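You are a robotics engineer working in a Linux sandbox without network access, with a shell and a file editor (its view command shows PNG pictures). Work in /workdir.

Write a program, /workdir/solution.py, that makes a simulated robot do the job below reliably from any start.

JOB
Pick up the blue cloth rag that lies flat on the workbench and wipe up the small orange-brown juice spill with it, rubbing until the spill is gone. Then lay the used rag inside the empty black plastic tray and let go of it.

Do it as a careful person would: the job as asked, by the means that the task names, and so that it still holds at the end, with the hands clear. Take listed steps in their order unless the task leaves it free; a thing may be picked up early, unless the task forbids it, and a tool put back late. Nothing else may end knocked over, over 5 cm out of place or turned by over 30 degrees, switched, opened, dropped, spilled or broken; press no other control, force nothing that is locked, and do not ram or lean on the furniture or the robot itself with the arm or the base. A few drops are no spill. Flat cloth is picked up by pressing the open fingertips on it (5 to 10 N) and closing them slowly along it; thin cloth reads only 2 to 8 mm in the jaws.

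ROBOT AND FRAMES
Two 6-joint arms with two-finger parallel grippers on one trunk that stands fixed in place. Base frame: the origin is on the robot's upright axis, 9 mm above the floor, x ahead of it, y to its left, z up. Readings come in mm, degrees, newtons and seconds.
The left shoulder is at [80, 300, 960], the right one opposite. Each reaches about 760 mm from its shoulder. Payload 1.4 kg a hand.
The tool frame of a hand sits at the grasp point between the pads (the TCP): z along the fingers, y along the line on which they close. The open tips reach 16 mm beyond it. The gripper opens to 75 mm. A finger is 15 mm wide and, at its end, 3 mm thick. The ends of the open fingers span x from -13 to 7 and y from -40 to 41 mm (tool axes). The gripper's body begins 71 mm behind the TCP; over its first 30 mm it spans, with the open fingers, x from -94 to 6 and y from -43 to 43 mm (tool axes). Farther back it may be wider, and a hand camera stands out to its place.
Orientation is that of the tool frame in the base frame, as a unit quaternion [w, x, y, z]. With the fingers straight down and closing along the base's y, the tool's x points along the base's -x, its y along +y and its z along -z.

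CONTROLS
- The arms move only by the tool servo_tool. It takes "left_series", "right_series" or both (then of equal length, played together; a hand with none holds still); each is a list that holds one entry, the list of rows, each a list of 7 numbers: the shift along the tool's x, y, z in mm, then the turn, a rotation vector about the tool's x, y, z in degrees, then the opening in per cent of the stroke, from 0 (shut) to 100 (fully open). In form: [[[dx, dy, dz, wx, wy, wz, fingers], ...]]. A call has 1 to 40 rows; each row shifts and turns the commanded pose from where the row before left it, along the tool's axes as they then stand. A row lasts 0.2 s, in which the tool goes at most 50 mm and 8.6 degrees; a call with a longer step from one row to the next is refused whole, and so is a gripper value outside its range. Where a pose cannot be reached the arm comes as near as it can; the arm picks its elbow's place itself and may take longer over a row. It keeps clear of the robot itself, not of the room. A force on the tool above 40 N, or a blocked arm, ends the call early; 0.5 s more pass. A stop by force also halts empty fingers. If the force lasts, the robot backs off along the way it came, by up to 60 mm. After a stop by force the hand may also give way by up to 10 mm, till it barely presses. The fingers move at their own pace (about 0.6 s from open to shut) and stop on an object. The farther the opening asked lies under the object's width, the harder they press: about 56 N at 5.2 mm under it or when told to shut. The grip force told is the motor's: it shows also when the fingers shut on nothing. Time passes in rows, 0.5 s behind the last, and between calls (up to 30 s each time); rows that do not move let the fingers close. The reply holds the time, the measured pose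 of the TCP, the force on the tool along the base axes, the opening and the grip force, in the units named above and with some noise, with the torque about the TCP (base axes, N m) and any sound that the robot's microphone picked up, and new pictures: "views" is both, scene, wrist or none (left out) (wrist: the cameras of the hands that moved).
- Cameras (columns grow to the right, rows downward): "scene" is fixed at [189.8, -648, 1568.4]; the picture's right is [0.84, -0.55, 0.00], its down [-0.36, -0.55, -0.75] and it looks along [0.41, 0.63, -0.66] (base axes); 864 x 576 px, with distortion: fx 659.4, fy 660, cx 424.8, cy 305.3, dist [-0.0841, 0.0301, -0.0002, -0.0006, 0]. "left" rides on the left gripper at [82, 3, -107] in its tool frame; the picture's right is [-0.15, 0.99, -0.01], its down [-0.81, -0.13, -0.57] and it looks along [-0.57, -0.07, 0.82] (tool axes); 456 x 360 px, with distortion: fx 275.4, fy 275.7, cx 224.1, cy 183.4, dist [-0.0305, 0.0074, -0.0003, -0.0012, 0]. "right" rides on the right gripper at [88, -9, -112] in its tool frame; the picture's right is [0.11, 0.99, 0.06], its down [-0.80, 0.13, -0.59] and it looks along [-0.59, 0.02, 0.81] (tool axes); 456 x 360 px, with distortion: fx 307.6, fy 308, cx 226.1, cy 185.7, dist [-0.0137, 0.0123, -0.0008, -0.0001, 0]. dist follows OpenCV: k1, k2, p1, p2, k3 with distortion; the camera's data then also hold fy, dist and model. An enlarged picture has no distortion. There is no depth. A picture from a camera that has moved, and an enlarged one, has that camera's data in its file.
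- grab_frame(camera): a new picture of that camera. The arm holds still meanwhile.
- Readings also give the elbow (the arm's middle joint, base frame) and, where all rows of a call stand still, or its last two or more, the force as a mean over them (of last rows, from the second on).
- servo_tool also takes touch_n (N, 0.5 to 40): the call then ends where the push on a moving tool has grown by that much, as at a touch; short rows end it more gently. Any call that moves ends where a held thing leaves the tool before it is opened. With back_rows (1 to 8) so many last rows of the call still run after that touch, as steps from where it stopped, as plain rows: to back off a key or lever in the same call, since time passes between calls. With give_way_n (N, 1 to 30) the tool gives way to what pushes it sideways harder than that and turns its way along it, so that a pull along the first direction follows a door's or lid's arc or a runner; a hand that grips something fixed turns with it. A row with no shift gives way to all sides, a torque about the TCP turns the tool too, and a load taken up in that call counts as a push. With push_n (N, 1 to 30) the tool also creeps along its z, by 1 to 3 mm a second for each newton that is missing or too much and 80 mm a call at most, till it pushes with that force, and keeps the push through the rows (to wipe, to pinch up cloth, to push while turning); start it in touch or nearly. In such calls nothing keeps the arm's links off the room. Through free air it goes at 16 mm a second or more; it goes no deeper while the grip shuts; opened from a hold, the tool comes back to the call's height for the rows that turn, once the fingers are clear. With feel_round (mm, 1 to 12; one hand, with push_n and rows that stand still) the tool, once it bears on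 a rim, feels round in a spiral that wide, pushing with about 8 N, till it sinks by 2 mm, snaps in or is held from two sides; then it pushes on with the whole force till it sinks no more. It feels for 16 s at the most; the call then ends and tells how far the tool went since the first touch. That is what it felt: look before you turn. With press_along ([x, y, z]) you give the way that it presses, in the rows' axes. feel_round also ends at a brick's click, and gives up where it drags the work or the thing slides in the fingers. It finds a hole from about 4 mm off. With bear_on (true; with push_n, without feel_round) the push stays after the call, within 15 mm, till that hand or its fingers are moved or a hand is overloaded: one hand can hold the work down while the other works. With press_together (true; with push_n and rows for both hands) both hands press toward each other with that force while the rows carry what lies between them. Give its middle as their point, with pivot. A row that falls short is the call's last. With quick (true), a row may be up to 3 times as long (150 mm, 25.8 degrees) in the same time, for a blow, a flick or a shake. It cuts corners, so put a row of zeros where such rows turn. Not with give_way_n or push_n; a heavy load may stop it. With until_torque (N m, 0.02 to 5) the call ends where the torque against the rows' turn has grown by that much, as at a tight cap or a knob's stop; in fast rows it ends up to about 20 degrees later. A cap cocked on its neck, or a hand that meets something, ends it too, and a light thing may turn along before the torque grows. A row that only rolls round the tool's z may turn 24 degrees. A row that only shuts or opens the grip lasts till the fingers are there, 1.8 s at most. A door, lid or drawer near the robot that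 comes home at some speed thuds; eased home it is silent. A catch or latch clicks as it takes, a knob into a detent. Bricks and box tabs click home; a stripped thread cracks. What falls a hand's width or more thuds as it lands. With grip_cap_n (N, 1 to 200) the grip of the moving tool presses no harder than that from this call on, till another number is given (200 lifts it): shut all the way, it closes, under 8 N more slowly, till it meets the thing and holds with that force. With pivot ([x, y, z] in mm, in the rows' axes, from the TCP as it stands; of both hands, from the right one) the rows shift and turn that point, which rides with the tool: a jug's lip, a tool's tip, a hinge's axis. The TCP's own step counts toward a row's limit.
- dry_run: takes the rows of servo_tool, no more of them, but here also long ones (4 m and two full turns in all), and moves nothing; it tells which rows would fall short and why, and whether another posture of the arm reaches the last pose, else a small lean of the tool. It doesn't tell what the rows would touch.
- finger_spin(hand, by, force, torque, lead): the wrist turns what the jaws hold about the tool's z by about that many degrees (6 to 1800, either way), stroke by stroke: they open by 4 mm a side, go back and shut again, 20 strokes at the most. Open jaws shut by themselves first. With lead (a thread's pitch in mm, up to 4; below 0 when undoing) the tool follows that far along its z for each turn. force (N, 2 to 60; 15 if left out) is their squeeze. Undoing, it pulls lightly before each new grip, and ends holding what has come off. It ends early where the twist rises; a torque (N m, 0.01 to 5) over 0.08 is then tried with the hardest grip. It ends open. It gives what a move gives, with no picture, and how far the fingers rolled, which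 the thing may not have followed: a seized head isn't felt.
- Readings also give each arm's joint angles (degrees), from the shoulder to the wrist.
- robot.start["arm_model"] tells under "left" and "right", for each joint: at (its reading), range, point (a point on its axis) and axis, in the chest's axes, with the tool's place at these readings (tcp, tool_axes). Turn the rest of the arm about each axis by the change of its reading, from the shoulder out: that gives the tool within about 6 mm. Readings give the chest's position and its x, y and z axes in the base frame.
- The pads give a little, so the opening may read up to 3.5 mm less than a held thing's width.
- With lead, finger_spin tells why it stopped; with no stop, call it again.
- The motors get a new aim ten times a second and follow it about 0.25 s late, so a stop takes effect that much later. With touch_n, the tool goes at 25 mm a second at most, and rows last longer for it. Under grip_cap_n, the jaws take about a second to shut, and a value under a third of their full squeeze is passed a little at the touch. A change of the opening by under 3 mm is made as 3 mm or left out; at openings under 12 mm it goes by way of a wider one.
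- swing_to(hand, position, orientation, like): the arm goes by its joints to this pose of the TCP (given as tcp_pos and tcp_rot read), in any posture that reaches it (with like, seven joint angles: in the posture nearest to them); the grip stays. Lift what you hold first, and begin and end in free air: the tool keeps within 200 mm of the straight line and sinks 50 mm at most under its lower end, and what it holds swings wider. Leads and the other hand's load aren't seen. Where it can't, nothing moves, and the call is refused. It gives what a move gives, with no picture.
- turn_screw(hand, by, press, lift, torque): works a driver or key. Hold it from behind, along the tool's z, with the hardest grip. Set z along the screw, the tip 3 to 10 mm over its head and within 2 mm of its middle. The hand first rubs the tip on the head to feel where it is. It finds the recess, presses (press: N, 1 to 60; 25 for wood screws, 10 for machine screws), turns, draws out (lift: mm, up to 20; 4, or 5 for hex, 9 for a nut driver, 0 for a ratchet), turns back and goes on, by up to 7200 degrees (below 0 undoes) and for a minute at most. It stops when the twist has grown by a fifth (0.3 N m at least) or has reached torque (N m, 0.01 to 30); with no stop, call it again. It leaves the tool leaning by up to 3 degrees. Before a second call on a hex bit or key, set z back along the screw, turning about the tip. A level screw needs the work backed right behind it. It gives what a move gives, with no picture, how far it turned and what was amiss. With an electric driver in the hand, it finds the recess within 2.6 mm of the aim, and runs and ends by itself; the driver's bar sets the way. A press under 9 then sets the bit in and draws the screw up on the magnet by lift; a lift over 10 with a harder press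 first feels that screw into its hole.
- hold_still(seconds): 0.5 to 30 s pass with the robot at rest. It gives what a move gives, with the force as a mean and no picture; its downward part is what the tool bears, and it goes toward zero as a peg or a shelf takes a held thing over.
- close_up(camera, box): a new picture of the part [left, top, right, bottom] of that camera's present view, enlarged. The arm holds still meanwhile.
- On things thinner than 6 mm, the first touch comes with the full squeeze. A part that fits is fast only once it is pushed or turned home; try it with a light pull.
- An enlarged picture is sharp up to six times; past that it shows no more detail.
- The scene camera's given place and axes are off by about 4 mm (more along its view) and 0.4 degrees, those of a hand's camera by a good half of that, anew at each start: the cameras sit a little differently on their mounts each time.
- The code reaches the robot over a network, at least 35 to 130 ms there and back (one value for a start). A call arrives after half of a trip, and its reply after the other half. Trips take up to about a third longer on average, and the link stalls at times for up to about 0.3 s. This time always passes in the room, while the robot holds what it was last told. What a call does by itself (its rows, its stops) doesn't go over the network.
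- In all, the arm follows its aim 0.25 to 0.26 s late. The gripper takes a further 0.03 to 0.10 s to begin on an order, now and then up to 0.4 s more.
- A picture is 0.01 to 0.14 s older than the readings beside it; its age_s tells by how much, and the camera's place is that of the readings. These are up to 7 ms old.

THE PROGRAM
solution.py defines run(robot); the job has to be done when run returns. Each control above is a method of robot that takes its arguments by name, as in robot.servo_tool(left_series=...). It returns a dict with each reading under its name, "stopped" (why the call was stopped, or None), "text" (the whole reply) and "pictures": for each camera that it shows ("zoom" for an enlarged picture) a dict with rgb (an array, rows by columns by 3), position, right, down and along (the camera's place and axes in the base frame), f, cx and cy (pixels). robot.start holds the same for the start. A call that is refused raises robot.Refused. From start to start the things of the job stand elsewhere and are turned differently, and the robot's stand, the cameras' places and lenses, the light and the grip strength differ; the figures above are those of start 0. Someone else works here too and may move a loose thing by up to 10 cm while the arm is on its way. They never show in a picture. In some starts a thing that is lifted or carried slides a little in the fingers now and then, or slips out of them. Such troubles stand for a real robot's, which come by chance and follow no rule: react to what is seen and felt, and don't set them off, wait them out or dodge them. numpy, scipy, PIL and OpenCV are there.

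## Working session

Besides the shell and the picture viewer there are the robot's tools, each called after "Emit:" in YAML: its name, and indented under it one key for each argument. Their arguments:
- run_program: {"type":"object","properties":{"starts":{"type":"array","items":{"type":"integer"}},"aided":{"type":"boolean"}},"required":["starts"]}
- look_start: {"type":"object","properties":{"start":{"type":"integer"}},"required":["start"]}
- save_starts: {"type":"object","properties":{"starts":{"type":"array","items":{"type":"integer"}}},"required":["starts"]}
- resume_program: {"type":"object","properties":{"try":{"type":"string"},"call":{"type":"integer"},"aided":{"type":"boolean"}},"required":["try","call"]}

Start 0 reads:
clock: 0.0
left_tcp_pos: [397.4, 299.6, 885.6]
left_tcp_rot: [0.001, 0.004, 1.0, 0.003]
left_wrist_force: [-0.2, 0.3, -0.1]
left_wrist_torque: [-0.02, -0.02, -0.01]
left_finger_gap: 75.0
left_finger_force: 0.1
left_joint angles: [0.3, 26.7, 0.0, 93.2, 60.0, 90.4, -0.2]
left_elbow: [198.9, 298.9, 1196.0]
right_tcp_pos: [397.4, -300.9, 884.1]
right_tcp_rot: [0.001, -0.001, 1.0, 0.002]
right_wrist_force: [0.7, -0.6, 0.3]
right_wrist_torque: [0.03, 0.02, -0.01]
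right_finger_gap: 75.0
right_finger_force: 0.1
right_joint angles: [-0.2, 26.8, 0.0, 93.3, 59.7, 89.8, -0.3]
right_elbow: [199.0, -301.0, 1196.1]
chest position: [-0.0, -0.0, 960.0]
chest axes: [[1.0, 0.0, 0.0], [0.0, 1.0, 0.0], [0.0, 0.0, 1.0]]
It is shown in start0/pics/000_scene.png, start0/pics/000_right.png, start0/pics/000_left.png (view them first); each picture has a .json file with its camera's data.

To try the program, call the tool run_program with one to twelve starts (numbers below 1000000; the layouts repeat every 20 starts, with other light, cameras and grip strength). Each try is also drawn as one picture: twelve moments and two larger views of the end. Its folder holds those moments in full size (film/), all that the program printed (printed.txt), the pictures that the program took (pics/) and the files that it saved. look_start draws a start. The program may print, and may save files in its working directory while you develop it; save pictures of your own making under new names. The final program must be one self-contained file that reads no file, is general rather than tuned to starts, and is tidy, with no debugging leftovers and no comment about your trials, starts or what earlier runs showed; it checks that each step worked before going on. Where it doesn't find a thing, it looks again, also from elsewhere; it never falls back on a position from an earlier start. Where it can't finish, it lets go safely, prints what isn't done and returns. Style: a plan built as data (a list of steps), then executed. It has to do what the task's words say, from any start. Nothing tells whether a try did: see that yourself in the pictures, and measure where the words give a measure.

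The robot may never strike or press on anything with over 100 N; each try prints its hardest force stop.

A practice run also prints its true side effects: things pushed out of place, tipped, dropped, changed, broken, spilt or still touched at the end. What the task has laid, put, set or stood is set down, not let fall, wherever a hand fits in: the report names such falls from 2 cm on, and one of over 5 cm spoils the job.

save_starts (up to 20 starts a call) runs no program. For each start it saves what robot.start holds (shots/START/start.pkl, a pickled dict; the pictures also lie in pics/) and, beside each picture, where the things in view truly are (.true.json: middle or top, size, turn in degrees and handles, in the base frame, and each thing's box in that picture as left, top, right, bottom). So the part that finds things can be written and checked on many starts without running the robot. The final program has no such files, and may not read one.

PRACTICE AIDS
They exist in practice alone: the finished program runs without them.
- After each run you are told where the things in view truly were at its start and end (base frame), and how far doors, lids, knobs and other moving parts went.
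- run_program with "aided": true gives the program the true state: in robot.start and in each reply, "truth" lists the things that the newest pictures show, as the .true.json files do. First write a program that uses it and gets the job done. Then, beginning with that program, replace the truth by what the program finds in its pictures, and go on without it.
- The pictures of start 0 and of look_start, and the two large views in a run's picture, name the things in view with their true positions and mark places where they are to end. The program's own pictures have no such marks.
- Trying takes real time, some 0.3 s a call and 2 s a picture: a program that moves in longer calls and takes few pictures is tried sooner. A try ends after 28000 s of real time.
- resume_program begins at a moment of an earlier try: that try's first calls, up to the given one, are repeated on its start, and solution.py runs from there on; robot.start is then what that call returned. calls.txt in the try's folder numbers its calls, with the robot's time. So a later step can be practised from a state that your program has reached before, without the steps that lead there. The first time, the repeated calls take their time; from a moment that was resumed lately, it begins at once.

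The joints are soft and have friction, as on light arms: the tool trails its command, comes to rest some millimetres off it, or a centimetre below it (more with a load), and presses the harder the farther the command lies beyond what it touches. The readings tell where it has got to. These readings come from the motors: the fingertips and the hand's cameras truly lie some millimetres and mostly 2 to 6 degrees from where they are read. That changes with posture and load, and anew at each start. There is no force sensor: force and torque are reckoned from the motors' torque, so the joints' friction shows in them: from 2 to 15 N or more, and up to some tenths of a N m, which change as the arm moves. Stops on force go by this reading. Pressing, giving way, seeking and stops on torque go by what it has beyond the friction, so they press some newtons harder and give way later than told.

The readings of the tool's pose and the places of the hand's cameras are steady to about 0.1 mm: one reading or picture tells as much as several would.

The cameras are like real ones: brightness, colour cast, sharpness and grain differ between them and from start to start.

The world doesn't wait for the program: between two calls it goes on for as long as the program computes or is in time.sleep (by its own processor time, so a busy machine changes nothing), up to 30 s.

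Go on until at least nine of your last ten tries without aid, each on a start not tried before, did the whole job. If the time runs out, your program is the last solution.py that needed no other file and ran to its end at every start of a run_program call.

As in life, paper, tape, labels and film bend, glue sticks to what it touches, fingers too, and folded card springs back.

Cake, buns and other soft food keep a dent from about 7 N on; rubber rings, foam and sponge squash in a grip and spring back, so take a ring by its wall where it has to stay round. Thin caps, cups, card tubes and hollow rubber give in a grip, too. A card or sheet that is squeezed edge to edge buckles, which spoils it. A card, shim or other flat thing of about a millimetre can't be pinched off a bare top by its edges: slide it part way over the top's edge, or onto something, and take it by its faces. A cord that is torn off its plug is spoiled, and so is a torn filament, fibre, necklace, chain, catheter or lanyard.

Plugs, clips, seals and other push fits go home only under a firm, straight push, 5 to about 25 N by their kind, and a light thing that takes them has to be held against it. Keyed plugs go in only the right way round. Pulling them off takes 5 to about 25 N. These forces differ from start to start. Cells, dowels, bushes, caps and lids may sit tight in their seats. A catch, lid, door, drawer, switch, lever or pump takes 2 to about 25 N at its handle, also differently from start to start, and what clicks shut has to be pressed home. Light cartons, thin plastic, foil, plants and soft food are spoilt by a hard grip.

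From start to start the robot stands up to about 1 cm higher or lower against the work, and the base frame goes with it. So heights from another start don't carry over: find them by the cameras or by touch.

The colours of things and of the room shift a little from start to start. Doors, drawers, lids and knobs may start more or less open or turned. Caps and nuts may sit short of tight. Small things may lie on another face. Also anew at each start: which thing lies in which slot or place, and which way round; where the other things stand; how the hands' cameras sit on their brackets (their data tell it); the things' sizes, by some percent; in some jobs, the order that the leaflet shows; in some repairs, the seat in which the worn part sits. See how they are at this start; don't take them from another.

```bash
cd /workdir && ls -laR . | head -50 && cat start0/pics/*.json; nproc; free -g; python3 -c "import cv2, scipy, numpy; print(cv2.__version__, scipy.__version__, numpy.__version__)"
```

```text
.:
total 16
drwxr-xr-x  4 agent agent 4096 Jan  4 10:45 .
drwxr-xr-x 22 root  root  4096 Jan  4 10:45 ..
drwxr-xr-x  2 agent agent 4096 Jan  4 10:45 pics
drwxr-xr-x  3 agent agent 4096 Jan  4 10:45 start0

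./pics:
total 8
drwxr-xr-x 2 agent agent 4096 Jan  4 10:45 .
drwxr-xr-x 4 agent agent 4096 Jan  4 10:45 ..

./start0:
total 12
drwxr-xr-x 3 agent agent 4096 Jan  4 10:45 .
drwxr-xr-x 4 agent agent 4096 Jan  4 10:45 ..
drwxr-xr-x 2 agent agent 4096 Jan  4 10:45 pics

./start0/pics:
total 1020
drwxr-xr-x 2 agent agent   4096 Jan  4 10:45 .
drwxr-xr-x 3 agent agent   4096 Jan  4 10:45 ..
-rw-r--r-- 1 agent agent    275 Jan  1  1970 000_left.json
-rw-r--r-- 1 agent agent 168425 Jan  1  1970 000_left.png
-rw-r--r-- 1 agent agent    277 Jan  1  1970 000_right.json
-rw-r--r-- 1 agent agent 198410 Jan  1  1970 000_right.png
-rw-r--r-- 1 agent agent    276 Jan  1  1970 000_scene.json
-rw-r--r-- 1 agent agent 647698 Jan  1  1970 000_scene.png
{"position": [316.4, 302.9, 992.5], "right": [0.1548, 0.9877, 0.0204], "down": [0.8083, -0.1385, 0.5722], "along": [0.568, -0.0721, -0.8199], "f": 275.4, "cx": 224.1, "cy": 183.4, "fy": 275.7, "dist": [-0.0305, 0.0074, -0.0003, -0.0012, 0], "model": "radial", "age_s": 0.028}{"position": [307.7, -309.3, 994.5], "right": [-0.1167, 0.9916, -0.0553], "down": [0.7993, 0.1268, 0.5875], "along": [0.5895, 0.0244, -0.8074], "f": 307.6, "cx": 226.1, "cy": 185.7, "fy": 308.0, "dist": [-0.0137, 0.0123, -0.0008, -0.0001, 0], "model": "radial", "age_s": 0.054}{"position": [189.8, -648.0, 1568.4], "right": [0.8361, -0.5486, 0.0], "down": [-0.3604, -0.5493, -0.7539], "along": [0.4136, 0.6303, -0.657], "f": 659.4, "cx": 424.8, "cy": 305.3, "fy": 660.0, "dist": [-0.0841, 0.0301, -0.0002, -0.0006, 0], "model": "radial", "age_s": 0.038}2
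               total        used        free      shared  buff/cache   available
Mem:               3           0           3           0           0           3
Swap:              0           0           0
4.12.0 1.16.1 2.3.5
```

View /workdir/start0/pics/000_scene.png

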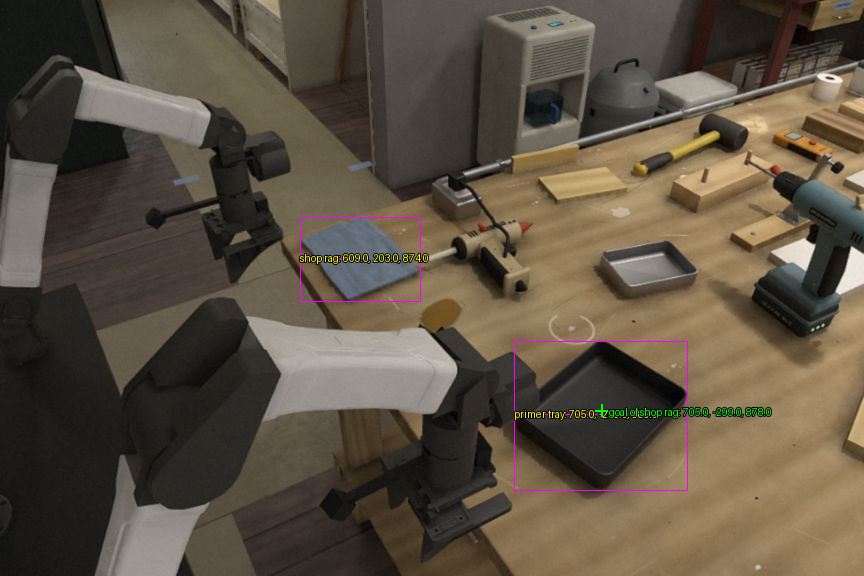

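View /workdir/start0/pics/000_right.png

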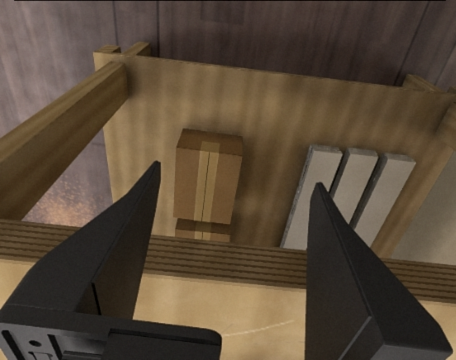

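View /workdir/start0/pics/000_left.png

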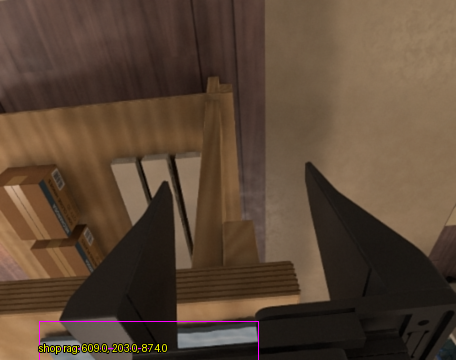

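Emit:
save_starts:
  starts: [0,1,2,3,4,5,6,7,8,9,10,11,12,13,14,15,16,17,18,19]

```text
shots/0: start.pkl, pics/000_scene.true.json, pics/000_right.true.json, pics/000_left.true.json
shots/1: start.pkl, pics/000_scene.true.json, pics/000_right.true.json, pics/000_left.true.json
shots/2: start.pkl, pics/000_scene.true.json, pics/000_right.true.json, pics/000_left.true.json
shots/3: start.pkl, pics/000_scene.true.json, pics/000_right.true.json, pics/000_left.true.json
shots/4: start.pkl, pics/000_scene.true.json, pics/000_right.true.json, pics/000_left.true.json
shots/5: start.pkl, pics/000_scene.true.json, pics/000_right.true.json, pics/000_left.true.json
shots/6: start.pkl, pics/000_scene.true.json, pics/000_right.true.json, pics/000_left.true.json
shots/7: start.pkl, pics/000_scene.true.json, pics/000_right.true.json, pics/000_left.true.json
shots/8: start.pkl, pics/000_scene.true.json, pics/000_right.true.json, pics/000_left.true.json
shots/9: start.pkl, pics/000_scene.true.json, pics/000_right.true.json, pics/000_left.true.json
shots/10: start.pkl, pics/000_scene.true.json, pics/000_right.true.json, pics/000_left.true.json
shots/11: start.pkl, pics/000_scene.true.json, pics/000_right.true.json, pics/000_left.true.json
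shots/12: start.pkl, pics/000_scene.true.json, pics/000_right.true.json, pics/000_left.true.json
shots/13: start.pkl, pics/000_scene.true.json, pics/000_right.true.json, pics/000_left.true.json
shots/14: start.pkl, pics/000_scene.true.json, pics/000_right.true.json, pics/000_left.true.json
shots/15: start.pkl, pics/000_scene.true.json, pics/000_right.true.json, pics/000_left.true.json
shots/16: start.pkl, pics/000_scene.true.json, pics/000_right.true.json, pics/000_left.true.json
shots/17: start.pkl, pics/000_scene.true.json, pics/000_right.true.json, pics/000_left.true.json
shots/18: start.pkl, pics/000_scene.true.json, pics/000_right.true.json, pics/000_left.true.json
shots/19: start.pkl, pics/000_scene.true.json, pics/000_right.true.json, pics/000_left.true.json
```

```bash
cd /workdir && ls shots/0 shots/0/pics; for i in $(seq 0 19); do echo $i; cat shots/$i/pics/000_scene.true.json; echo; done; python3 -c "
import pickle
s=pickle.load(open('shots/0/start.pkl','rb'))
for k,v in s.items():
    if k=='pictures':
        for c,p in v.items(): print(c,{a:(b if a!='rgb' else b.shape) for a,b in p.items()})
    else: print(k,v)
"
```

```text
shots/0:
pics
start.pkl

shots/0/pics:
000_left.json
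000_left.png
000_left.true.json
000_right.json
000_right.png
000_right.true.json
000_scene.json
000_scene.png
000_scene.true.json
0
{"time_s": 0.0, "things": [{"name": "shop rag", "centre": [609.0, 203.0, 874.0], "corners": [[679.0, 298.0, 874.0], [541.0, 301.0, 876.0], [535.0, 105.0, 874.0], [673.0, 102.0, 874.0]], "top_z": 876.0, "own_corners": [[535.0, 105.0, 874.0], [673.0, 102.0, 874.0], [679.0, 298.0, 874.0], [541.0, 301.0, 876.0]], "lies_open": 1.0, "box": [300, 217, 420, 301]}, {"name": "primer tray", "centre": [705.0, -299.0, 889.0], "size": [200.0, 150.0, 35.0], "yaw": -170.0, "tilt": 0, "foot_top_z": [871.0, 906.0], "box": [514, 341, 687, 490]}]}
1
{"time_s": 0.0, "things": [{"name": "shop rag", "centre": [595.0, 272.0, 879.0], "corners": [[647.0, 378.0, 879.0], [511.0, 356.0, 880.0], [540.0, 162.0, 879.0], [677.0, 183.0, 878.0]], "top_z": 880.0, "own_corners": [[540.0, 162.0, 879.0], [677.0, 183.0, 878.0], [647.0, 378.0, 879.0], [511.0, 356.0, 880.0]], "lies_open": 1.0, "box": [333, 177, 443, 273]}, {"name": "primer tray", "centre": [784.0, -167.0, 893.0], "size": [200.0, 150.0, 35.0], "yaw": -59.0, "tilt": 0, "foot_top_z": [876.0, 911.0], "box": [517, 300, 655, 421]}, {"name": "glue gun switch", "centre": [802.0, 204.0, 928.0], "handles": [[801.0, 204.0, 931.0]], "moves": "turns", "axis": [-0.11, 0.99, 0.0], "pivot": [806.0, 204.0, 920.0], "now": -25.0, "shut_open": [-25.0, 25.0], "box": [493, 192, 502, 201]}, {"name": "glue gun plug", "centre": [826.0, 354.0, 926.0], "size": [27.0, 30.0, 49.0], "yaw": 6.0, "tilt": 0, "foot_top_z": [901.0, 951.0], "box": [463, 130, 481, 152]}, {"name": "hot glue gun", "centre": [809.0, 140.0, 898.0], "size": [232.0, 44.0, 172.0], "yaw": 6.0, "tilt": 90, "foot_top_z": [876.0, 920.0], "handles": [[804.0, 119.0, 898.0]], "box":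 [445, 182, 542, 264]}, {"name": "glue gun cord", "centre": [820.0, 186.0, 919.0], "corners": [[829.0, 327.0, 938.0], [807.0, 58.0, 896.0], [807.0, 58.0, 896.0], [829.0, 327.0, 938.0]], "top_z": 941.0, "box": [478, 147, 532, 261]}]}
2
{"time_s": 0.0, "things": [{"name": "shop rag", "centre": [627.0, 191.0, 891.0], "corners": [[693.0, 288.0, 891.0], [555.0, 285.0, 892.0], [558.0, 89.0, 891.0], [696.0, 92.0, 890.0]], "top_z": 892.0, "own_corners": [[558.0, 89.0, 891.0], [696.0, 92.0, 890.0], [693.0, 288.0, 891.0], [555.0, 285.0, 892.0]], "lies_open": 1.0, "box": [547, 277, 711, 386]}, {"name": "primer tray", "centre": [695.0, -294.0, 905.0], "size": [200.0, 150.0, 35.0], "yaw": 108.0, "tilt": 0, "foot_top_z": [888.0, 923.0], "box": [208, 366, 395, 538]}]}
3
{"time_s": 0.0, "things": [{"name": "shop rag", "centre": [640.0, 201.0, 881.0], "corners": [[709.0, 296.0, 882.0], [571.0, 299.0, 883.0], [567.0, 102.0, 881.0], [705.0, 100.0, 881.0]], "top_z": 883.0, "own_corners": [[567.0, 102.0, 881.0], [705.0, 100.0, 881.0], [709.0, 296.0, 882.0], [571.0, 299.0, 883.0]], "lies_open": 1.0, "box": [514, 215, 638, 316]}, {"name": "primer tray", "centre": [630.0, -245.0, 896.0], "size": [200.0, 150.0, 35.0], "yaw": -156.0, "tilt": 0, "foot_top_z": [878.0, 913.0], "box": [371, 417, 555, 547]}]}
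4
{"time_s": 0.0, "things": [{"name": "shop rag", "centre": [622.0, 168.0, 886.0], "corners": [[687.0, 266.0, 886.0], [549.0, 262.0, 888.0], [553.0, 66.0, 886.0], [691.0, 70.0, 886.0]], "top_z": 888.0, "own_corners": [[553.0, 66.0, 886.0], [691.0, 70.0, 886.0], [687.0, 266.0, 886.0], [549.0, 262.0, 888.0]], "lies_open": 1.0, "box": [366, 409, 576, 574]}, {"name": "primer tray", "centre": [661.0, -352.0, 900.0], "size": [200.0, 150.0, 35.0], "yaw": 124.0, "tilt": 0, "foot_top_z": [883.0, 918.0], "box": [148, 248, 306, 334]}]}
5
{"time_s": 0.0, "things": [{"name": "shop rag", "centre": [573.0, 192.0, 886.0], "corners": [[644.0, 286.0, 886.0], [507.0, 291.0, 888.0], [498.0, 95.0, 886.0], [635.0, 90.0, 886.0]], "top_z": 888.0, "own_corners": [[498.0, 95.0, 886.0], [635.0, 90.0, 886.0], [644.0, 286.0, 886.0], [507.0, 291.0, 888.0]], "lies_open": 1.0, "box": [516, 418, 692, 551]}, {"name": "primer tray", "centre": [545.0, -293.0, 900.0], "size": [200.0, 150.0, 35.0], "yaw": -84.0, "tilt": 0, "foot_top_z": [883.0, 918.0], "box": [136, 348, 312, 464]}, {"name": "hot glue gun", "centre": [757.0, 22.0, 905.0], "size": [232.0, 44.0, 172.0], "yaw": -5.0, "tilt": 90, "foot_top_z": [883.0, 927.0], "handles": [[748.0, 1.0, 905.0]], "box": [370, 519, 532, 603]}, {"name": "glue gun cord", "centre": [777.0, 64.0, 927.0], "corners": [[813.0, 200.0, 945.0], [739.0, -58.0, 903.0], [739.0, -58.0, 903.0], [813.0, 200.0, 945.0]], "top_z": 948.0, "box": [431, 593, 445, 603]}]}
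6
{"time_s": 0.0, "things": [{"name": "shop rag", "centre": [596.0, 285.0, 887.0], "corners": [[650.0, 390.0, 888.0], [514.0, 372.0, 889.0], [538.0, 177.0, 887.0], [675.0, 195.0, 887.0]], "top_z": 889.0, "own_corners": [[538.0, 177.0, 887.0], [675.0, 195.0, 887.0], [650.0, 390.0, 888.0], [514.0, 372.0, 889.0]], "lies_open": 1.0, "box": [211, 366, 327, 486]}, {"name": "primer tray", "centre": [724.0, -204.0, 902.0], "size": [200.0, 150.0, 35.0], "yaw": 73.0, "tilt": 0, "foot_top_z": [884.0, 919.0], "box": [367, 194, 477, 268]}, {"name": "glue gun switch", "centre": [801.0, 213.0, 937.0], "handles": [[800.0, 212.0, 940.0]], "moves": "turns", "axis": [-0.09, 1.0, 0.0], "pivot": [805.0, 213.0, 928.0], "now": -25.0, "shut_open": [-25.0, 25.0], "box": [235, 302, 244, 311]}, {"name": "hot glue gun", "centre": [807.0, 149.0, 906.0], "size": [232.0, 44.0, 172.0], "yaw": 5.0, "tilt": 90, "foot_top_z": [884.0, 928.0], "handles": [[801.0, 127.0, 906.0]], "box": [200, 269, 308, 349]}, {"name": "glue gun cord", "centre": [819.0, 194.0, 928.0], "corners": [[831.0, 335.0, 947.0], [803.0, 67.0, 904.0], [803.0, 67.0, 904.0], [831.0, 335.0, 947.0]], "top_z": 950.0, "box": [167, 280, 275, 335]}, {"name": "glue gun plug", "centre": [828.0, 363.0, 935.0], "size": [27.0, 30.0, 49.0], "yaw": 5.0, "tilt": 0, "foot_top_z": [910.0, 959.0], "box": [140, 331, 170, 360]}]}
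7
{"time_s": 0.0, "things": [{"name": "shop rag", "centre": [547.0, 192.0, 892.0], "corners": [[608.0, 293.0, 892.0], [470.0, 283.0, 893.0], [484.0, 87.0, 891.0], [621.0, 97.0, 891.0]], "top_z": 893.0, "own_corners": [[484.0, 87.0, 891.0], [621.0, 97.0, 891.0], [608.0, 293.0, 892.0], [470.0, 283.0, 893.0]], "lies_open": 1.0, "box": [364, 184, 465, 260]}, {"name": "primer tray", "centre": [592.0, -305.0, 906.0], "size": [200.0, 150.0, 35.0], "yaw": 81.0, "tilt": 0, "foot_top_z": [888.0, 923.0], "box": [482, 347, 620, 489]}, {"name": "glue gun plug", "centre": [784.0, 256.0, 939.0], "size": [27.0, 30.0, 49.0], "yaw": 2.0, "tilt": 0, "foot_top_z": [914.0, 963.0], "box": [503, 150, 521, 170]}, {"name": "glue gun switch", "centre": [748.0, 107.0, 941.0], "handles": [[747.0, 107.0, 944.0]], "moves": "turns", "axis": [-0.03, 1.0, 0.0], "pivot": [752.0, 108.0, 932.0], "now": -25.0, "shut_open": [-25.0, 25.0], "box": [523, 202, 531, 211]}, {"name": "hot glue gun", "centre": [750.0, 43.0, 910.0], "size": [232.0, 44.0, 172.0], "yaw": 2.0, "tilt": 90, "foot_top_z": [888.0, 933.0], "handles": [[743.0, 22.0, 910.0]], "box": [468, 200, 576, 273]}, {"name": "glue gun cord", "centre": [764.0, 88.0, 932.0], "corners": [[785.0, 228.0, 951.0], [741.0, -38.0, 908.0], [741.0, -38.0, 908.0], [785.0, 228.0, 951.0]], "top_z": 954.0, "box": [517, 164, 552, 271]}]}
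8
{"time_s": 0.0, "things": [{"name": "shop rag", "centre": [585.0, 222.0, 881.0], "corners": [[647.0, 323.0, 881.0], [509.0, 315.0, 883.0], [519.0, 118.0, 881.0], [657.0, 126.0, 881.0]], "top_z": 883.0, "own_corners": [[519.0, 118.0, 881.0], [657.0, 126.0, 881.0], [647.0, 323.0, 881.0], [509.0, 315.0, 883.0]], "lies_open": 1.0, "box": [236, 355, 396, 476]}, {"name": "primer tray", "centre": [672.0, -202.0, 895.0], "size": [200.0, 150.0, 35.0], "yaw": -167.0, "tilt": 0, "foot_top_z": [878.0, 913.0], "box": [405, 192, 535, 294]}, {"name": "glue gun switch", "centre": [784.0, 135.0, 931.0], "handles": [[783.0, 134.0, 934.0]], "moves": "turns", "axis": [-0.02, 1.0, 0.0], "pivot": [788.0, 135.0, 922.0], "now": -25.0, "shut_open": [-25.0, 25.0], "box": [276, 293, 285, 302]}, {"name": "glue gun plug", "centre": [822.0, 282.0, 928.0], "size": [27.0, 30.0, 49.0], "yaw": 1.0, "tilt": 0, "foot_top_z": [904.0, 953.0], "box": [176, 319, 207, 347]}, {"name": "hot glue gun", "centre": [785.0, 71.0, 900.0], "size": [232.0, 44.0, 172.0], "yaw": 1.0, "tilt": 90, "foot_top_z": [878.0, 922.0], "handles": [[777.0, 49.0, 900.0]], "box": [247, 255, 358, 352]}, {"name": "glue gun cord", "centre": [800.0, 114.0, 922.0], "corners": [[823.0, 254.0, 940.0], [775.0, -11.0, 898.0], [775.0, -11.0, 898.0], [823.0, 254.0, 940.0]], "top_z": 944.0, "box": [204, 269, 322, 323]}]}
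9
{"time_s": 0.0, "things": [{"name": "shop rag", "centre": [621.0, 195.0, 874.0], "corners": [[686.0, 293.0, 875.0], [549.0, 290.0, 876.0], [552.0, 93.0, 874.0], [690.0, 97.0, 874.0]], "top_z": 876.0, "own_corners": [[552.0, 93.0, 874.0], [690.0, 97.0, 874.0], [686.0, 293.0, 875.0], [549.0, 290.0, 876.0]], "lies_open": 1.0, "box": [537, 306, 717, 430]}, {"name": "primer tray", "centre": [575.0, -285.0, 889.0], "size": [200.0, 150.0, 35.0], "yaw": -112.0, "tilt": 0, "foot_top_z": [871.0, 906.0], "box": [155, 331, 343, 473]}]}
10
{"time_s": 0.0, "things": [{"name": "shop rag", "centre": [585.0, 306.0, 884.0], "corners": [[642.0, 410.0, 884.0], [505.0, 394.0, 886.0], [526.0, 199.0, 884.0], [663.0, 214.0, 884.0]], "top_z": 886.0, "own_corners": [[526.0, 199.0, 884.0], [663.0, 214.0, 884.0], [642.0, 410.0, 884.0], [505.0, 394.0, 886.0]], "lies_open": 1.0, "box": [480, 186, 570, 266]}, {"name": "primer tray", "centre": [684.0, -210.0, 898.0], "size": [200.0, 150.0, 35.0], "yaw": 115.0, "tilt": 0, "foot_top_z": [881.0, 916.0], "box": [420, 393, 531, 532]}, {"name": "glue gun switch", "centre": [789.0, 229.0, 934.0], "handles": [[788.0, 229.0, 937.0]], "moves": "turns", "axis": [-0.07, 1.0, 0.0], "pivot": [793.0, 230.0, 925.0], "now": -25.0, "shut_open": [-25.0, 25.0], "box": [619, 262, 627, 273]}, {"name": "hot glue gun", "centre": [794.0, 166.0, 903.0], "size": [232.0, 44.0, 172.0], "yaw": 4.0, "tilt": 90, "foot_top_z": [881.0, 925.0], "handles": [[787.0, 144.0, 903.0]], "box": [556, 258, 681, 339]}, {"name": "glue gun cord", "centre": [806.0, 210.0, 925.0], "corners": [[821.0, 351.0, 943.0], [788.0, 84.0, 901.0], [788.0, 84.0, 901.0], [821.0, 351.0, 943.0]], "top_z": 947.0, "box": [592, 225, 657, 333]}, {"name": "glue gun plug", "centre": [819.0, 379.0, 931.0], "size": [27.0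, 30.0, 49.0], "yaw": 4.0, "tilt": 0, "foot_top_z": [907.0, 956.0], "box": [647, 207, 666, 230]}, {"name": "glue gun trigger", "centre": [823.0, 184.0, 903.0], "moves": "slides", "axis": [-1.0, -0.07, 0.0], "now": -0.0, "shut_open": [0.0, 12.0], "box": [622, 293, 636, 309]}]}
11
{"time_s": 0.0, "things": [{"name": "shop rag", "centre": [580.0, 293.0, 879.0], "corners": [[632.0, 399.0, 879.0], [496.0, 377.0, 881.0], [526.0, 183.0, 879.0], [662.0, 205.0, 879.0]], "top_z": 881.0, "own_corners": [[526.0, 183.0, 879.0], [662.0, 205.0, 879.0], [632.0, 399.0, 879.0], [496.0, 377.0, 881.0]], "lies_open": 1.0, "box": [508, 289, 638, 352]}, {"name": "primer tray", "centre": [745.0, -199.0, 893.0], "size": [200.0, 150.0, 35.0], "yaw": 1.0, "tilt": 0, "foot_top_z": [876.0, 911.0], "box": [270, 364, 388, 478]}, {"name": "glue gun switch", "centre": [787.0, 226.0, 929.0], "handles": [[786.0, 226.0, 931.0]], "moves": "turns", "axis": [-0.12, 0.99, 0.0], "pivot": [791.0, 227.0, 920.0], "now": -25.0, "shut_open": [-25.0, 25.0], "box": [590, 366, 599, 380]}, {"name": "hot glue gun", "centre": [795.0, 163.0, 898.0], "size": [232.0, 44.0, 172.0], "yaw": 7.0, "tilt": 90, "foot_top_z": [876.0, 920.0], "handles": [[790.0, 141.0, 898.0]], "box": [505, 344, 635, 433]}, {"name": "glue gun cord", "centre": [805.0, 208.0, 920.0], "corners": [[813.0, 349.0, 938.0], [793.0, 81.0, 896.0], [793.0, 81.0, 896.0], [813.0, 349.0, 938.0]], "top_z": 941.0, "box": [511, 361, 672, 409]}, {"name": "glue gun plug", "centre": [810.0, 377.0, 926.0], "size": [27.0, 30.0, 49.0], "yaw": 7.0, "tilt": 0, "foot_top_z": [902.0, 951.0], "box": [669, 348, 698, 374]}, {"name": "glue gun trigger", "centre": [823.0, 183.0, 898.0], "moves": "slides", "axis": [-0.99, -0.12, 0.0], "now": -0.0, "shut_open": [0.0, 12.0], "box": [567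, 398, 587, 412]}]}
12
{"time_s": 0.0, "things": [{"name": "shop rag", "centre": [576.0, 225.0, 886.0], "corners": [[637.0, 325.0, 887.0], [500.0, 317.0, 888.0], [510.0, 121.0, 886.0], [648.0, 129.0, 886.0]], "top_z": 888.0, "own_corners": [[510.0, 121.0, 886.0], [648.0, 129.0, 886.0], [637.0, 325.0, 887.0], [500.0, 317.0, 888.0]], "lies_open": 1.0, "box": [350, 236, 438, 293]}, {"name": "primer tray", "centre": [700.0, -240.0, 901.0], "size": [200.0, 150.0, 35.0], "yaw": -147.0, "tilt": 0, "foot_top_z": [883.0, 918.0], "box": [460, 336, 601, 445]}, {"name": "glue gun switch", "centre": [775.0, 138.0, 936.0], "handles": [[774.0, 138.0, 939.0]], "moves": "turns", "axis": [-0.02, 1.0, 0.0], "pivot": [779.0, 138.0, 927.0], "now": -25.0, "shut_open": [-25.0, 25.0], "box": [493, 248, 502, 256]}, {"name": "glue gun plug", "centre": [813.0, 285.0, 934.0], "size": [27.0, 30.0, 49.0], "yaw": 1.0, "tilt": 0, "foot_top_z": [909.0, 958.0], "box": [482, 206, 497, 224]}, {"name": "hot glue gun", "centre": [776.0, 74.0, 905.0], "size": [232.0, 44.0, 172.0], "yaw": 1.0, "tilt": 90, "foot_top_z": [883.0, 927.0], "handles": [[769.0, 52.0, 905.0]], "box": [441, 249, 547, 309]}, {"name": "glue gun cord", "centre": [791.0, 118.0, 927.0], "corners": [[813.0, 257.0, 946.0], [766.0, -8.0, 903.0], [766.0, -8.0, 903.0], [813.0, 257.0, 946.0]], "top_z": 949.0, "box": [493, 218, 516, 306]}]}
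13
{"time_s": 0.0, "things": [{"name": "shop rag", "centre": [553.0, 259.0, 882.0], "corners": [[608.0, 363.0, 882.0], [471.0, 345.0, 884.0], [495.0, 150.0, 882.0], [632.0, 168.0, 882.0]], "top_z": 884.0, "own_corners": [[495.0, 150.0, 882.0], [632.0, 168.0, 882.0], [608.0, 363.0, 882.0], [471.0, 345.0, 884.0]], "lies_open": 1.0, "box": [568, 318, 756, 421]}, {"name": "primer tray", "centre": [583.0, -229.0, 896.0], "size": [200.0, 150.0, 35.0], "yaw": -144.0, "tilt": 0, "foot_top_z": [879.0, 914.0], "box": [177, 336, 370, 506]}, {"name": "glue gun switch", "centre": [758.0, 185.0, 932.0], "handles": [[756.0, 185.0, 935.0]], "moves": "turns", "axis": [-0.08, 1.0, 0.0], "pivot": [762.0, 185.0, 923.0], "now": -25.0, "shut_open": [-25.0, 25.0], "box": [661, 472, 675, 494]}, {"name": "glue gun plug", "centre": [786.0, 334.0, 929.0], "size": [27.0, 30.0, 49.0], "yaw": 5.0, "tilt": 0, "foot_top_z": [905.0, 954.0], "box": [790, 460, 838, 500]}, {"name": "hot glue gun", "centre": [763.0, 121.0, 901.0], "size": [232.0, 44.0, 172.0], "yaw": 5.0, "tilt": 90, "foot_top_z": [879.0, 923.0], "handles": [[757.0, 99.0, 901.0]], "box": [520, 414, 717, 592]}, {"name": "glue gun cord", "centre": [775.0, 166.0, 923.0], "corners": [[788.0, 306.0, 941.0], [759.0, 39.0, 899.0], [759.0, 39.0, 899.0], [788.0, 306.0, 941.0]], "top_z": 945.0, "box": [591, 480, 795, 507]}, {"name": "glue gun trigger", "centre": [792.0, 140.0, 901.0], "moves": "slides", "axis": [-1.0, -0.08, 0.0], "now": -0.0, "shut_open": [0.0, 12.0], "box": [617, 522, 647, 542]}]}
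14
{"time_s": 0.0, "things": [{"name": "shop rag", "centre": [602.0, 213.0, 889.0], "corners": [[661.0, 315.0, 890.0], [523.0, 302.0, 891.0], [541.0, 106.0, 889.0], [678.0, 119.0, 889.0]], "top_z": 891.0, "own_corners": [[541.0, 106.0, 889.0], [678.0, 119.0, 889.0], [661.0, 315.0, 890.0], [523.0, 302.0, 891.0]], "lies_open": 1.0, "box": [591, 293, 757, 387]}, {"name": "primer tray", "centre": [610.0, -316.0, 904.0], "size": [200.0, 150.0, 35.0], "yaw": -55.0, "tilt": 0, "foot_top_z": [886.0, 921.0], "box": [227, 392, 432, 568]}, {"name": "glue gun switch", "centre": [804.0, 132.0, 939.0], "handles": [[803.0, 132.0, 942.0]], "moves": "turns", "axis": [-0.05, 1.0, 0.0], "pivot": [808.0, 132.0, 930.0], "now": -25.0, "shut_open": [-25.0, 25.0], "box": [753, 403, 767, 423]}, {"name": "glue gun plug", "centre": [837.0, 281.0, 937.0], "size": [27.0, 30.0, 49.0], "yaw": 3.0, "tilt": 0, "foot_top_z": [912.0, 961.0], "box": [843, 362, 878, 398]}]}
15
{"time_s": 0.0, "things": [{"name": "shop rag", "centre": [609.0, 227.0, 884.0], "corners": [[679.0, 321.0, 885.0], [541.0, 325.0, 886.0], [535.0, 128.0, 884.0], [673.0, 125.0, 884.0]], "top_z": 886.0, "own_corners": [[535.0, 128.0, 884.0], [673.0, 125.0, 884.0], [679.0, 321.0, 885.0], [541.0, 325.0, 886.0]], "lies_open": 1.0, "box": [500, 168, 616, 274]}, {"name": "primer tray", "centre": [656.0, -263.0, 899.0], "size": [200.0, 150.0, 35.0], "yaw": -19.0, "tilt": 0, "foot_top_z": [881.0, 916.0], "box": [382, 391, 566, 573]}, {"name": "glue gun switch", "centre": [800.0, 123.0, 934.0], "handles": [[799.0, 123.0, 937.0]], "moves": "turns", "axis": [0.07, 1.0, 0.0], "pivot": [804.0, 122.0, 925.0], "now": -25.0, "shut_open": [-25.0, 25.0], "box": [657, 280, 667, 293]}]}
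16
{"time_s": 0.0, "things": [{"name": "shop rag", "centre": [587.0, 191.0, 892.0], "corners": [[652.0, 290.0, 892.0], [514.0, 285.0, 893.0], [520.0, 89.0, 892.0], [658.0, 94.0, 891.0]], "top_z": 893.0, "own_corners": [[520.0, 89.0, 892.0], [658.0, 94.0, 891.0], [652.0, 290.0, 892.0], [514.0, 285.0, 893.0]], "lies_open": 1.0, "box": [509, 224, 653, 344]}, {"name": "primer tray", "centre": [575.0, -207.0, 906.0], "size": [200.0, 150.0, 35.0], "yaw": -86.0, "tilt": 0, "foot_top_z": [889.0, 924.0], "box": [316, 375, 513, 574]}, {"name": "glue gun plug", "centre": [826.0, 246.0, 939.0], "size": [27.0, 30.0, 49.0], "yaw": 0.0, "tilt": 0, "foot_top_z": [914.0, 964.0], "box": [753, 287, 784, 320]}, {"name": "glue gun switch", "centre": [785.0, 99.0, 941.0], "handles": [[783.0, 99.0, 944.0]], "moves": "turns", "axis": [0.01, 1.0, 0.0], "pivot": [789.0, 99.0, 933.0], "now": -25.0, "shut_open": [-25.0, 25.0], "box": [694, 356, 706, 373]}]}
17
{"time_s": 0.0, "things": [{"name": "shop rag", "centre": [585.0, 240.0, 888.0], "corners": [[652.0, 337.0, 888.0], [514.0, 336.0, 890.0], [514.0, 140.0, 888.0], [652.0, 141.0, 888.0]], "top_z": 890.0, "own_corners": [[514.0, 140.0, 888.0], [652.0, 141.0, 888.0], [652.0, 337.0, 888.0], [514.0, 336.0, 890.0]], "lies_open": 1.0, "box": [402, 154, 490, 239]}, {"name": "primer tray", "centre": [585.0, -246.0, 903.0], "size": [200.0, 150.0, 35.0], "yaw": 156.0, "tilt": 0, "foot_top_z": [885.0, 920.0], "box": [451, 362, 583, 484]}, {"name": "glue gun switch", "centre": [779.0, 142.0, 938.0], "handles": [[777.0, 142.0, 941.0]], "moves": "turns", "axis": [0.04, 1.0, 0.0], "pivot": [783.0, 142.0, 929.0], "now": -25.0, "shut_open": [-25.0, 25.0], "box": [554, 196, 562, 206]}, {"name": "glue gun plug", "centre": [825.0, 288.0, 936.0], "size": [27.0, 30.0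, 49.0], "yaw": -2.0, "tilt": 0, "foot_top_z": [911.0, 960.0], "box": [546, 132, 564, 152]}, {"name": "hot glue gun", "centre": [776.0, 78.0, 907.0], "size": [232.0, 44.0, 172.0], "yaw": -2.0, "tilt": 90, "foot_top_z": [885.0, 929.0], "handles": [[768.0, 58.0, 907.0]], "box": [495, 195, 610, 276]}, {"name": "glue gun cord", "centre": [794.0, 121.0, 929.0], "corners": [[824.0, 259.0, 948.0], [762.0, -2.0, 905.0], [762.0, -2.0, 905.0], [824.0, 259.0, 948.0]], "top_z": 951.0, "box": [559, 150, 577, 274]}]}
18
{"time_s": 0.0, "things": [{"name": "shop rag", "centre": [587.0, 231.0, 883.0], "corners": [[653.0, 328.0, 883.0], [515.0, 326.0, 885.0], [518.0, 129.0, 883.0], [656.0, 132.0, 883.0]], "top_z": 885.0, "own_corners": [[518.0, 129.0, 883.0], [656.0, 132.0, 883.0], [653.0, 328.0, 883.0], [515.0, 326.0, 885.0]], "lies_open": 1.0, "box": [450, 440, 656, 598]}, {"name": "primer tray", "centre": [565.0, -150.0, 897.0], "size": [200.0, 150.0, 35.0], "yaw": 160.0, "tilt": 0, "foot_top_z": [880.0, 915.0], "box": [174, 323, 365, 475]}, {"name": "glue gun switch", "centre": [783.0, 135.0, 933.0], "handles": [[782.0, 135.0, 936.0]], "moves": "turns", "axis": [0.02, 1.0, 0.0], "pivot": [787.0, 135.0, 924.0], "now": -25.0, "shut_open": [-25.0, 25.0], "box": [396, 604, 408, 612]}, {"name": "hot glue gun", "centre": [781.0, 71.0, 902.0], "size": [232.0, 44.0, 172.0], "yaw": -1.0, "tilt": 90, "foot_top_z": [880.0, 924.0], "handles": [[773.0, 50.0, 902.0]], "box": [273, 530, 456, 612]}, {"name": "glue gun cord", "centre": [798.0, 114.0, 924.0], "corners": [[826.0, 253.0, 942.0], [768.0, -10.0, 900.0], [768.0, -10.0, 900.0], [826.0, 253.0, 942.0]], "top_z": 946.0, "box": [328, 584, 355, 612]}]}
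19
{"time_s": 0.0, "things": [{"name": "shop rag", "centre": [604.0, 149.0, 879.0], "corners": [[678.0, 241.0, 879.0], [541.0, 250.0, 880.0], [526.0, 54.0, 878.0], [664.0, 45.0, 878.0]], "top_z": 880.0, "own_corners": [[526.0, 54.0, 878.0], [664.0, 45.0, 878.0], [678.0, 241.0, 879.0], [541.0, 250.0, 880.0]], "lies_open": 1.0, "box": [532, 247, 678, 350]}, {"name": "primer tray", "centre": [545.0, -303.0, 893.0], "size": [200.0, 150.0, 35.0], "yaw": -159.0, "tilt": 0, "foot_top_z": [875.0, 910.0], "box": [289, 403, 492, 555]}]}
stopped None
text clock: 0.0
left_tcp_pos: [397.4, 299.6, 885.6]
left_tcp_rot: [0.001, 0.004, 1.0, 0.003]
left_wrist_force: [-0.2, 0.3, -0.1]
left_wrist_torque: [-0.02, -0.02, -0.01]
left_finger_gap: 75.0
left_finger_force: 0.1
left_joint angles: [0.3, 26.7, 0.0, 93.2, 60.0, 90.4, -0.2]
left_elbow: [198.9, 298.9, 1196.0]
right_tcp_pos: [397.4, -300.9, 884.1]
right_tcp_rot: [0.001, -0.001, 1.0, 0.002]
right_wrist_force: [0.7, -0.6, 0.3]
right_wrist_torque: [0.03, 0.02, -0.01]
right_finger_gap: 75.0
right_finger_force: 0.1
right_joint angles: [-0.2, 26.8, 0.0, 93.3, 59.7, 89.8, -0.3]
right_elbow: [199.0, -301.0, 1196.1]
chest position: [-0.0, -0.0, 960.0]
chest axes: [[1.0, 0.0, 0.0], [0.0, 1.0, 0.0], [0.0, 0.0, 1.0]]
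clock 0.0
left_tcp_pos [397.4, 299.6, 885.6]
left_tcp_rot [0.001, 0.004, 1.0, 0.003]
left_wrist_force [-0.2, 0.3, -0.1]
left_wrist_torque [-0.02, -0.02, -0.01]
left_finger_gap 75.0
left_finger_force 0.1
left_joint angles [0.3, 26.7, 0.0, 93.2, 60.0, 90.4, -0.2]
left_elbow [198.9, 298.9, 1196.0]
right_tcp_pos [397.4, -300.9, 884.1]
right_tcp_rot [0.001, -0.001, 1.0, 0.002]
right_wrist_force [0.7, -0.6, 0.3]
right_wrist_torque [0.03, 0.02, -0.01]
right_finger_gap 75.0
right_finger_force 0.1
right_joint angles [-0.2, 26.8, 0.0, 93.3, 59.7, 89.8, -0.3]
right_elbow [199.0, -301.0, 1196.1]
chest position [-0.0, -0.0, 960.0]
chest axes [[1.0, 0.0, 0.0], [0.0, 1.0, 0.0], [0.0, 0.0, 1.0]]
scene {'position': array([ 189.8, -648. , 1568.4]), 'right': array([ 0.8361, -0.5486,  0.    ]), 'down': array([-0.3604, -0.5493, -0.7539]), 'along': array([ 0.4136,  0.6303, -0.657 ]), 'f': 659.4, 'cx': 424.8, 'cy': 305.3, 'fy': 660.0, 'dist': array([-0.0841,  0.0301, -0.0002, -0.0006,  0.    ]), 'model': 'radial', 'age_s': 0.038, 'rgb': (576, 864, 3)}
right {'position': array([ 307.7, -309.3,  994.5]), 'right': array([-0.1167,  0.9916, -0.0553]), 'down': array([0.7993, 0.1268, 0.5875]), 'along': array([ 0.5895,  0.0244, -0.8074]), 'f': 307.6, 'cx': 226.1, 'cy': 185.7, 'fy': 308.0, 'dist': array([-0.0137,  0.0123, -0.0008, -0.0001,  0.    ]), 'model': 'radial', 'age_s': 0.054, 'rgb': (360, 456, 3)}
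left {'position': array([316.4, 302.9, 992.5]), 'right': array([0.1548, 0.9877, 0.0204]), 'down': array([ 0.8083, -0.1385,  0.5722]), 'along': array([ 0.568 , -0.0721, -0.8199]), 'f': 275.4, 'cx': 224.1, 'cy': 183.4, 'fy': 275.7, 'dist': array([-0.0305,  0.0074, -0.0003, -0.0012,  0.    ]), 'model': 'radial', 'age_s': 0.028, 'rgb': (360, 456, 3)}
arm_model {'left': {'at': [0.31, 26.68, 0.0, 93.18, 60.04, 90.4, -0.21], 'range': [[-148.0, 173.0], [-88.0, 118.0], [0.0, 0.0], [2.0, 175.0], [-88.0, 88.0], [2.0, 178.0], [-118.0, 118.0]], 'point': [[60.0, 300.0, -40.9], [80.0, 299.9, 0.0], [80.0, 299.9, 0.0], [198.5, 299.2, 235.9], [440.9, 297.9, 166.0], [480.5, 297.7, 92.0], [441.1, 298.2, 56.7]], 'axis': [[0.0, 0.0, -1.0], [0.0054, 1.0, 0.0], [0.0, 0.0, 0.0], [0.0054, 1.0, 0.0], [0.0054, 1.0, 0.0], [1.0, -0.0054, 0.0019], [-0.0019, -0.007, 1.0]], 'slides': [False, False, False, False, False, False, False], 'tcp': [397.3, 299.5, -74.4], 'tool_axes': [[-1.0, 0.0091, -0.0018], [0.0091, 0.9999, 0.007], [0.0019, 0.007, -1.0]]}, 'right': {'at': [-0.22, 26.79, 0.0, 93.34, 59.74, 89.76, -0.28], 'range': [[-148.0, 173.0], [-88.0, 118.0], [0.0, 0.0], [2.0, 175.0], [-88.0, 88.0], [2.0, 178.0], [-118.0, 118.0]], 'point': [[60.0, -300.0, -40.9], [80.0, -300.1, 0.0], [80.0, -300.1, 0.0], [199.0, -300.5, 235.7], [441.0, -301.4, 164.6], [480.7, -301.6, 90.7], [441.3, -301.3, 55.3]], 'axis': [[0.0, 0.0, 1.0], [0.0038, 1.0, 0.0], [0.0, 0.0, 0.0], [0.0038, 1.0, 0.0], [0.0038, 1.0, 0.0], [-1.0, 0.0038, -0.0022], [0.0023, 0.0042, -1.0]], 'slides': [False, False, False, False, False, False, False], 'tcp': [397.5, -300.8, -75.8], 'tool_axes': [[-1.0, -0.0011, -0.0023], [-0.0012, 1.0, 0.0042], [0.0023, 0.0042, -1.0]]}}
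```

```bash
cd /workdir && mkdir -p dev && python3 -c "
import pickle,cv2,numpy as np
ims=[]
for i in range(20):
    s=pickle.load(open(f'shots/{i}/start.pkl','rb'))
    im=s['pictures']['scene']['rgb'][:,:,::-1].copy()
    cv2.putText(im,str(i),(10,40),0,1.3,(0,255,255),2)
    ims.append(im)
for k in range(5):
    g=ims[4*k:4*k+4]
    cv2.imwrite(f'dev/sheet{k}.png',np.vstack([np.hstack(g[:2]),np.hstack(g[2:])]))
"
```

```text
(no output)
```

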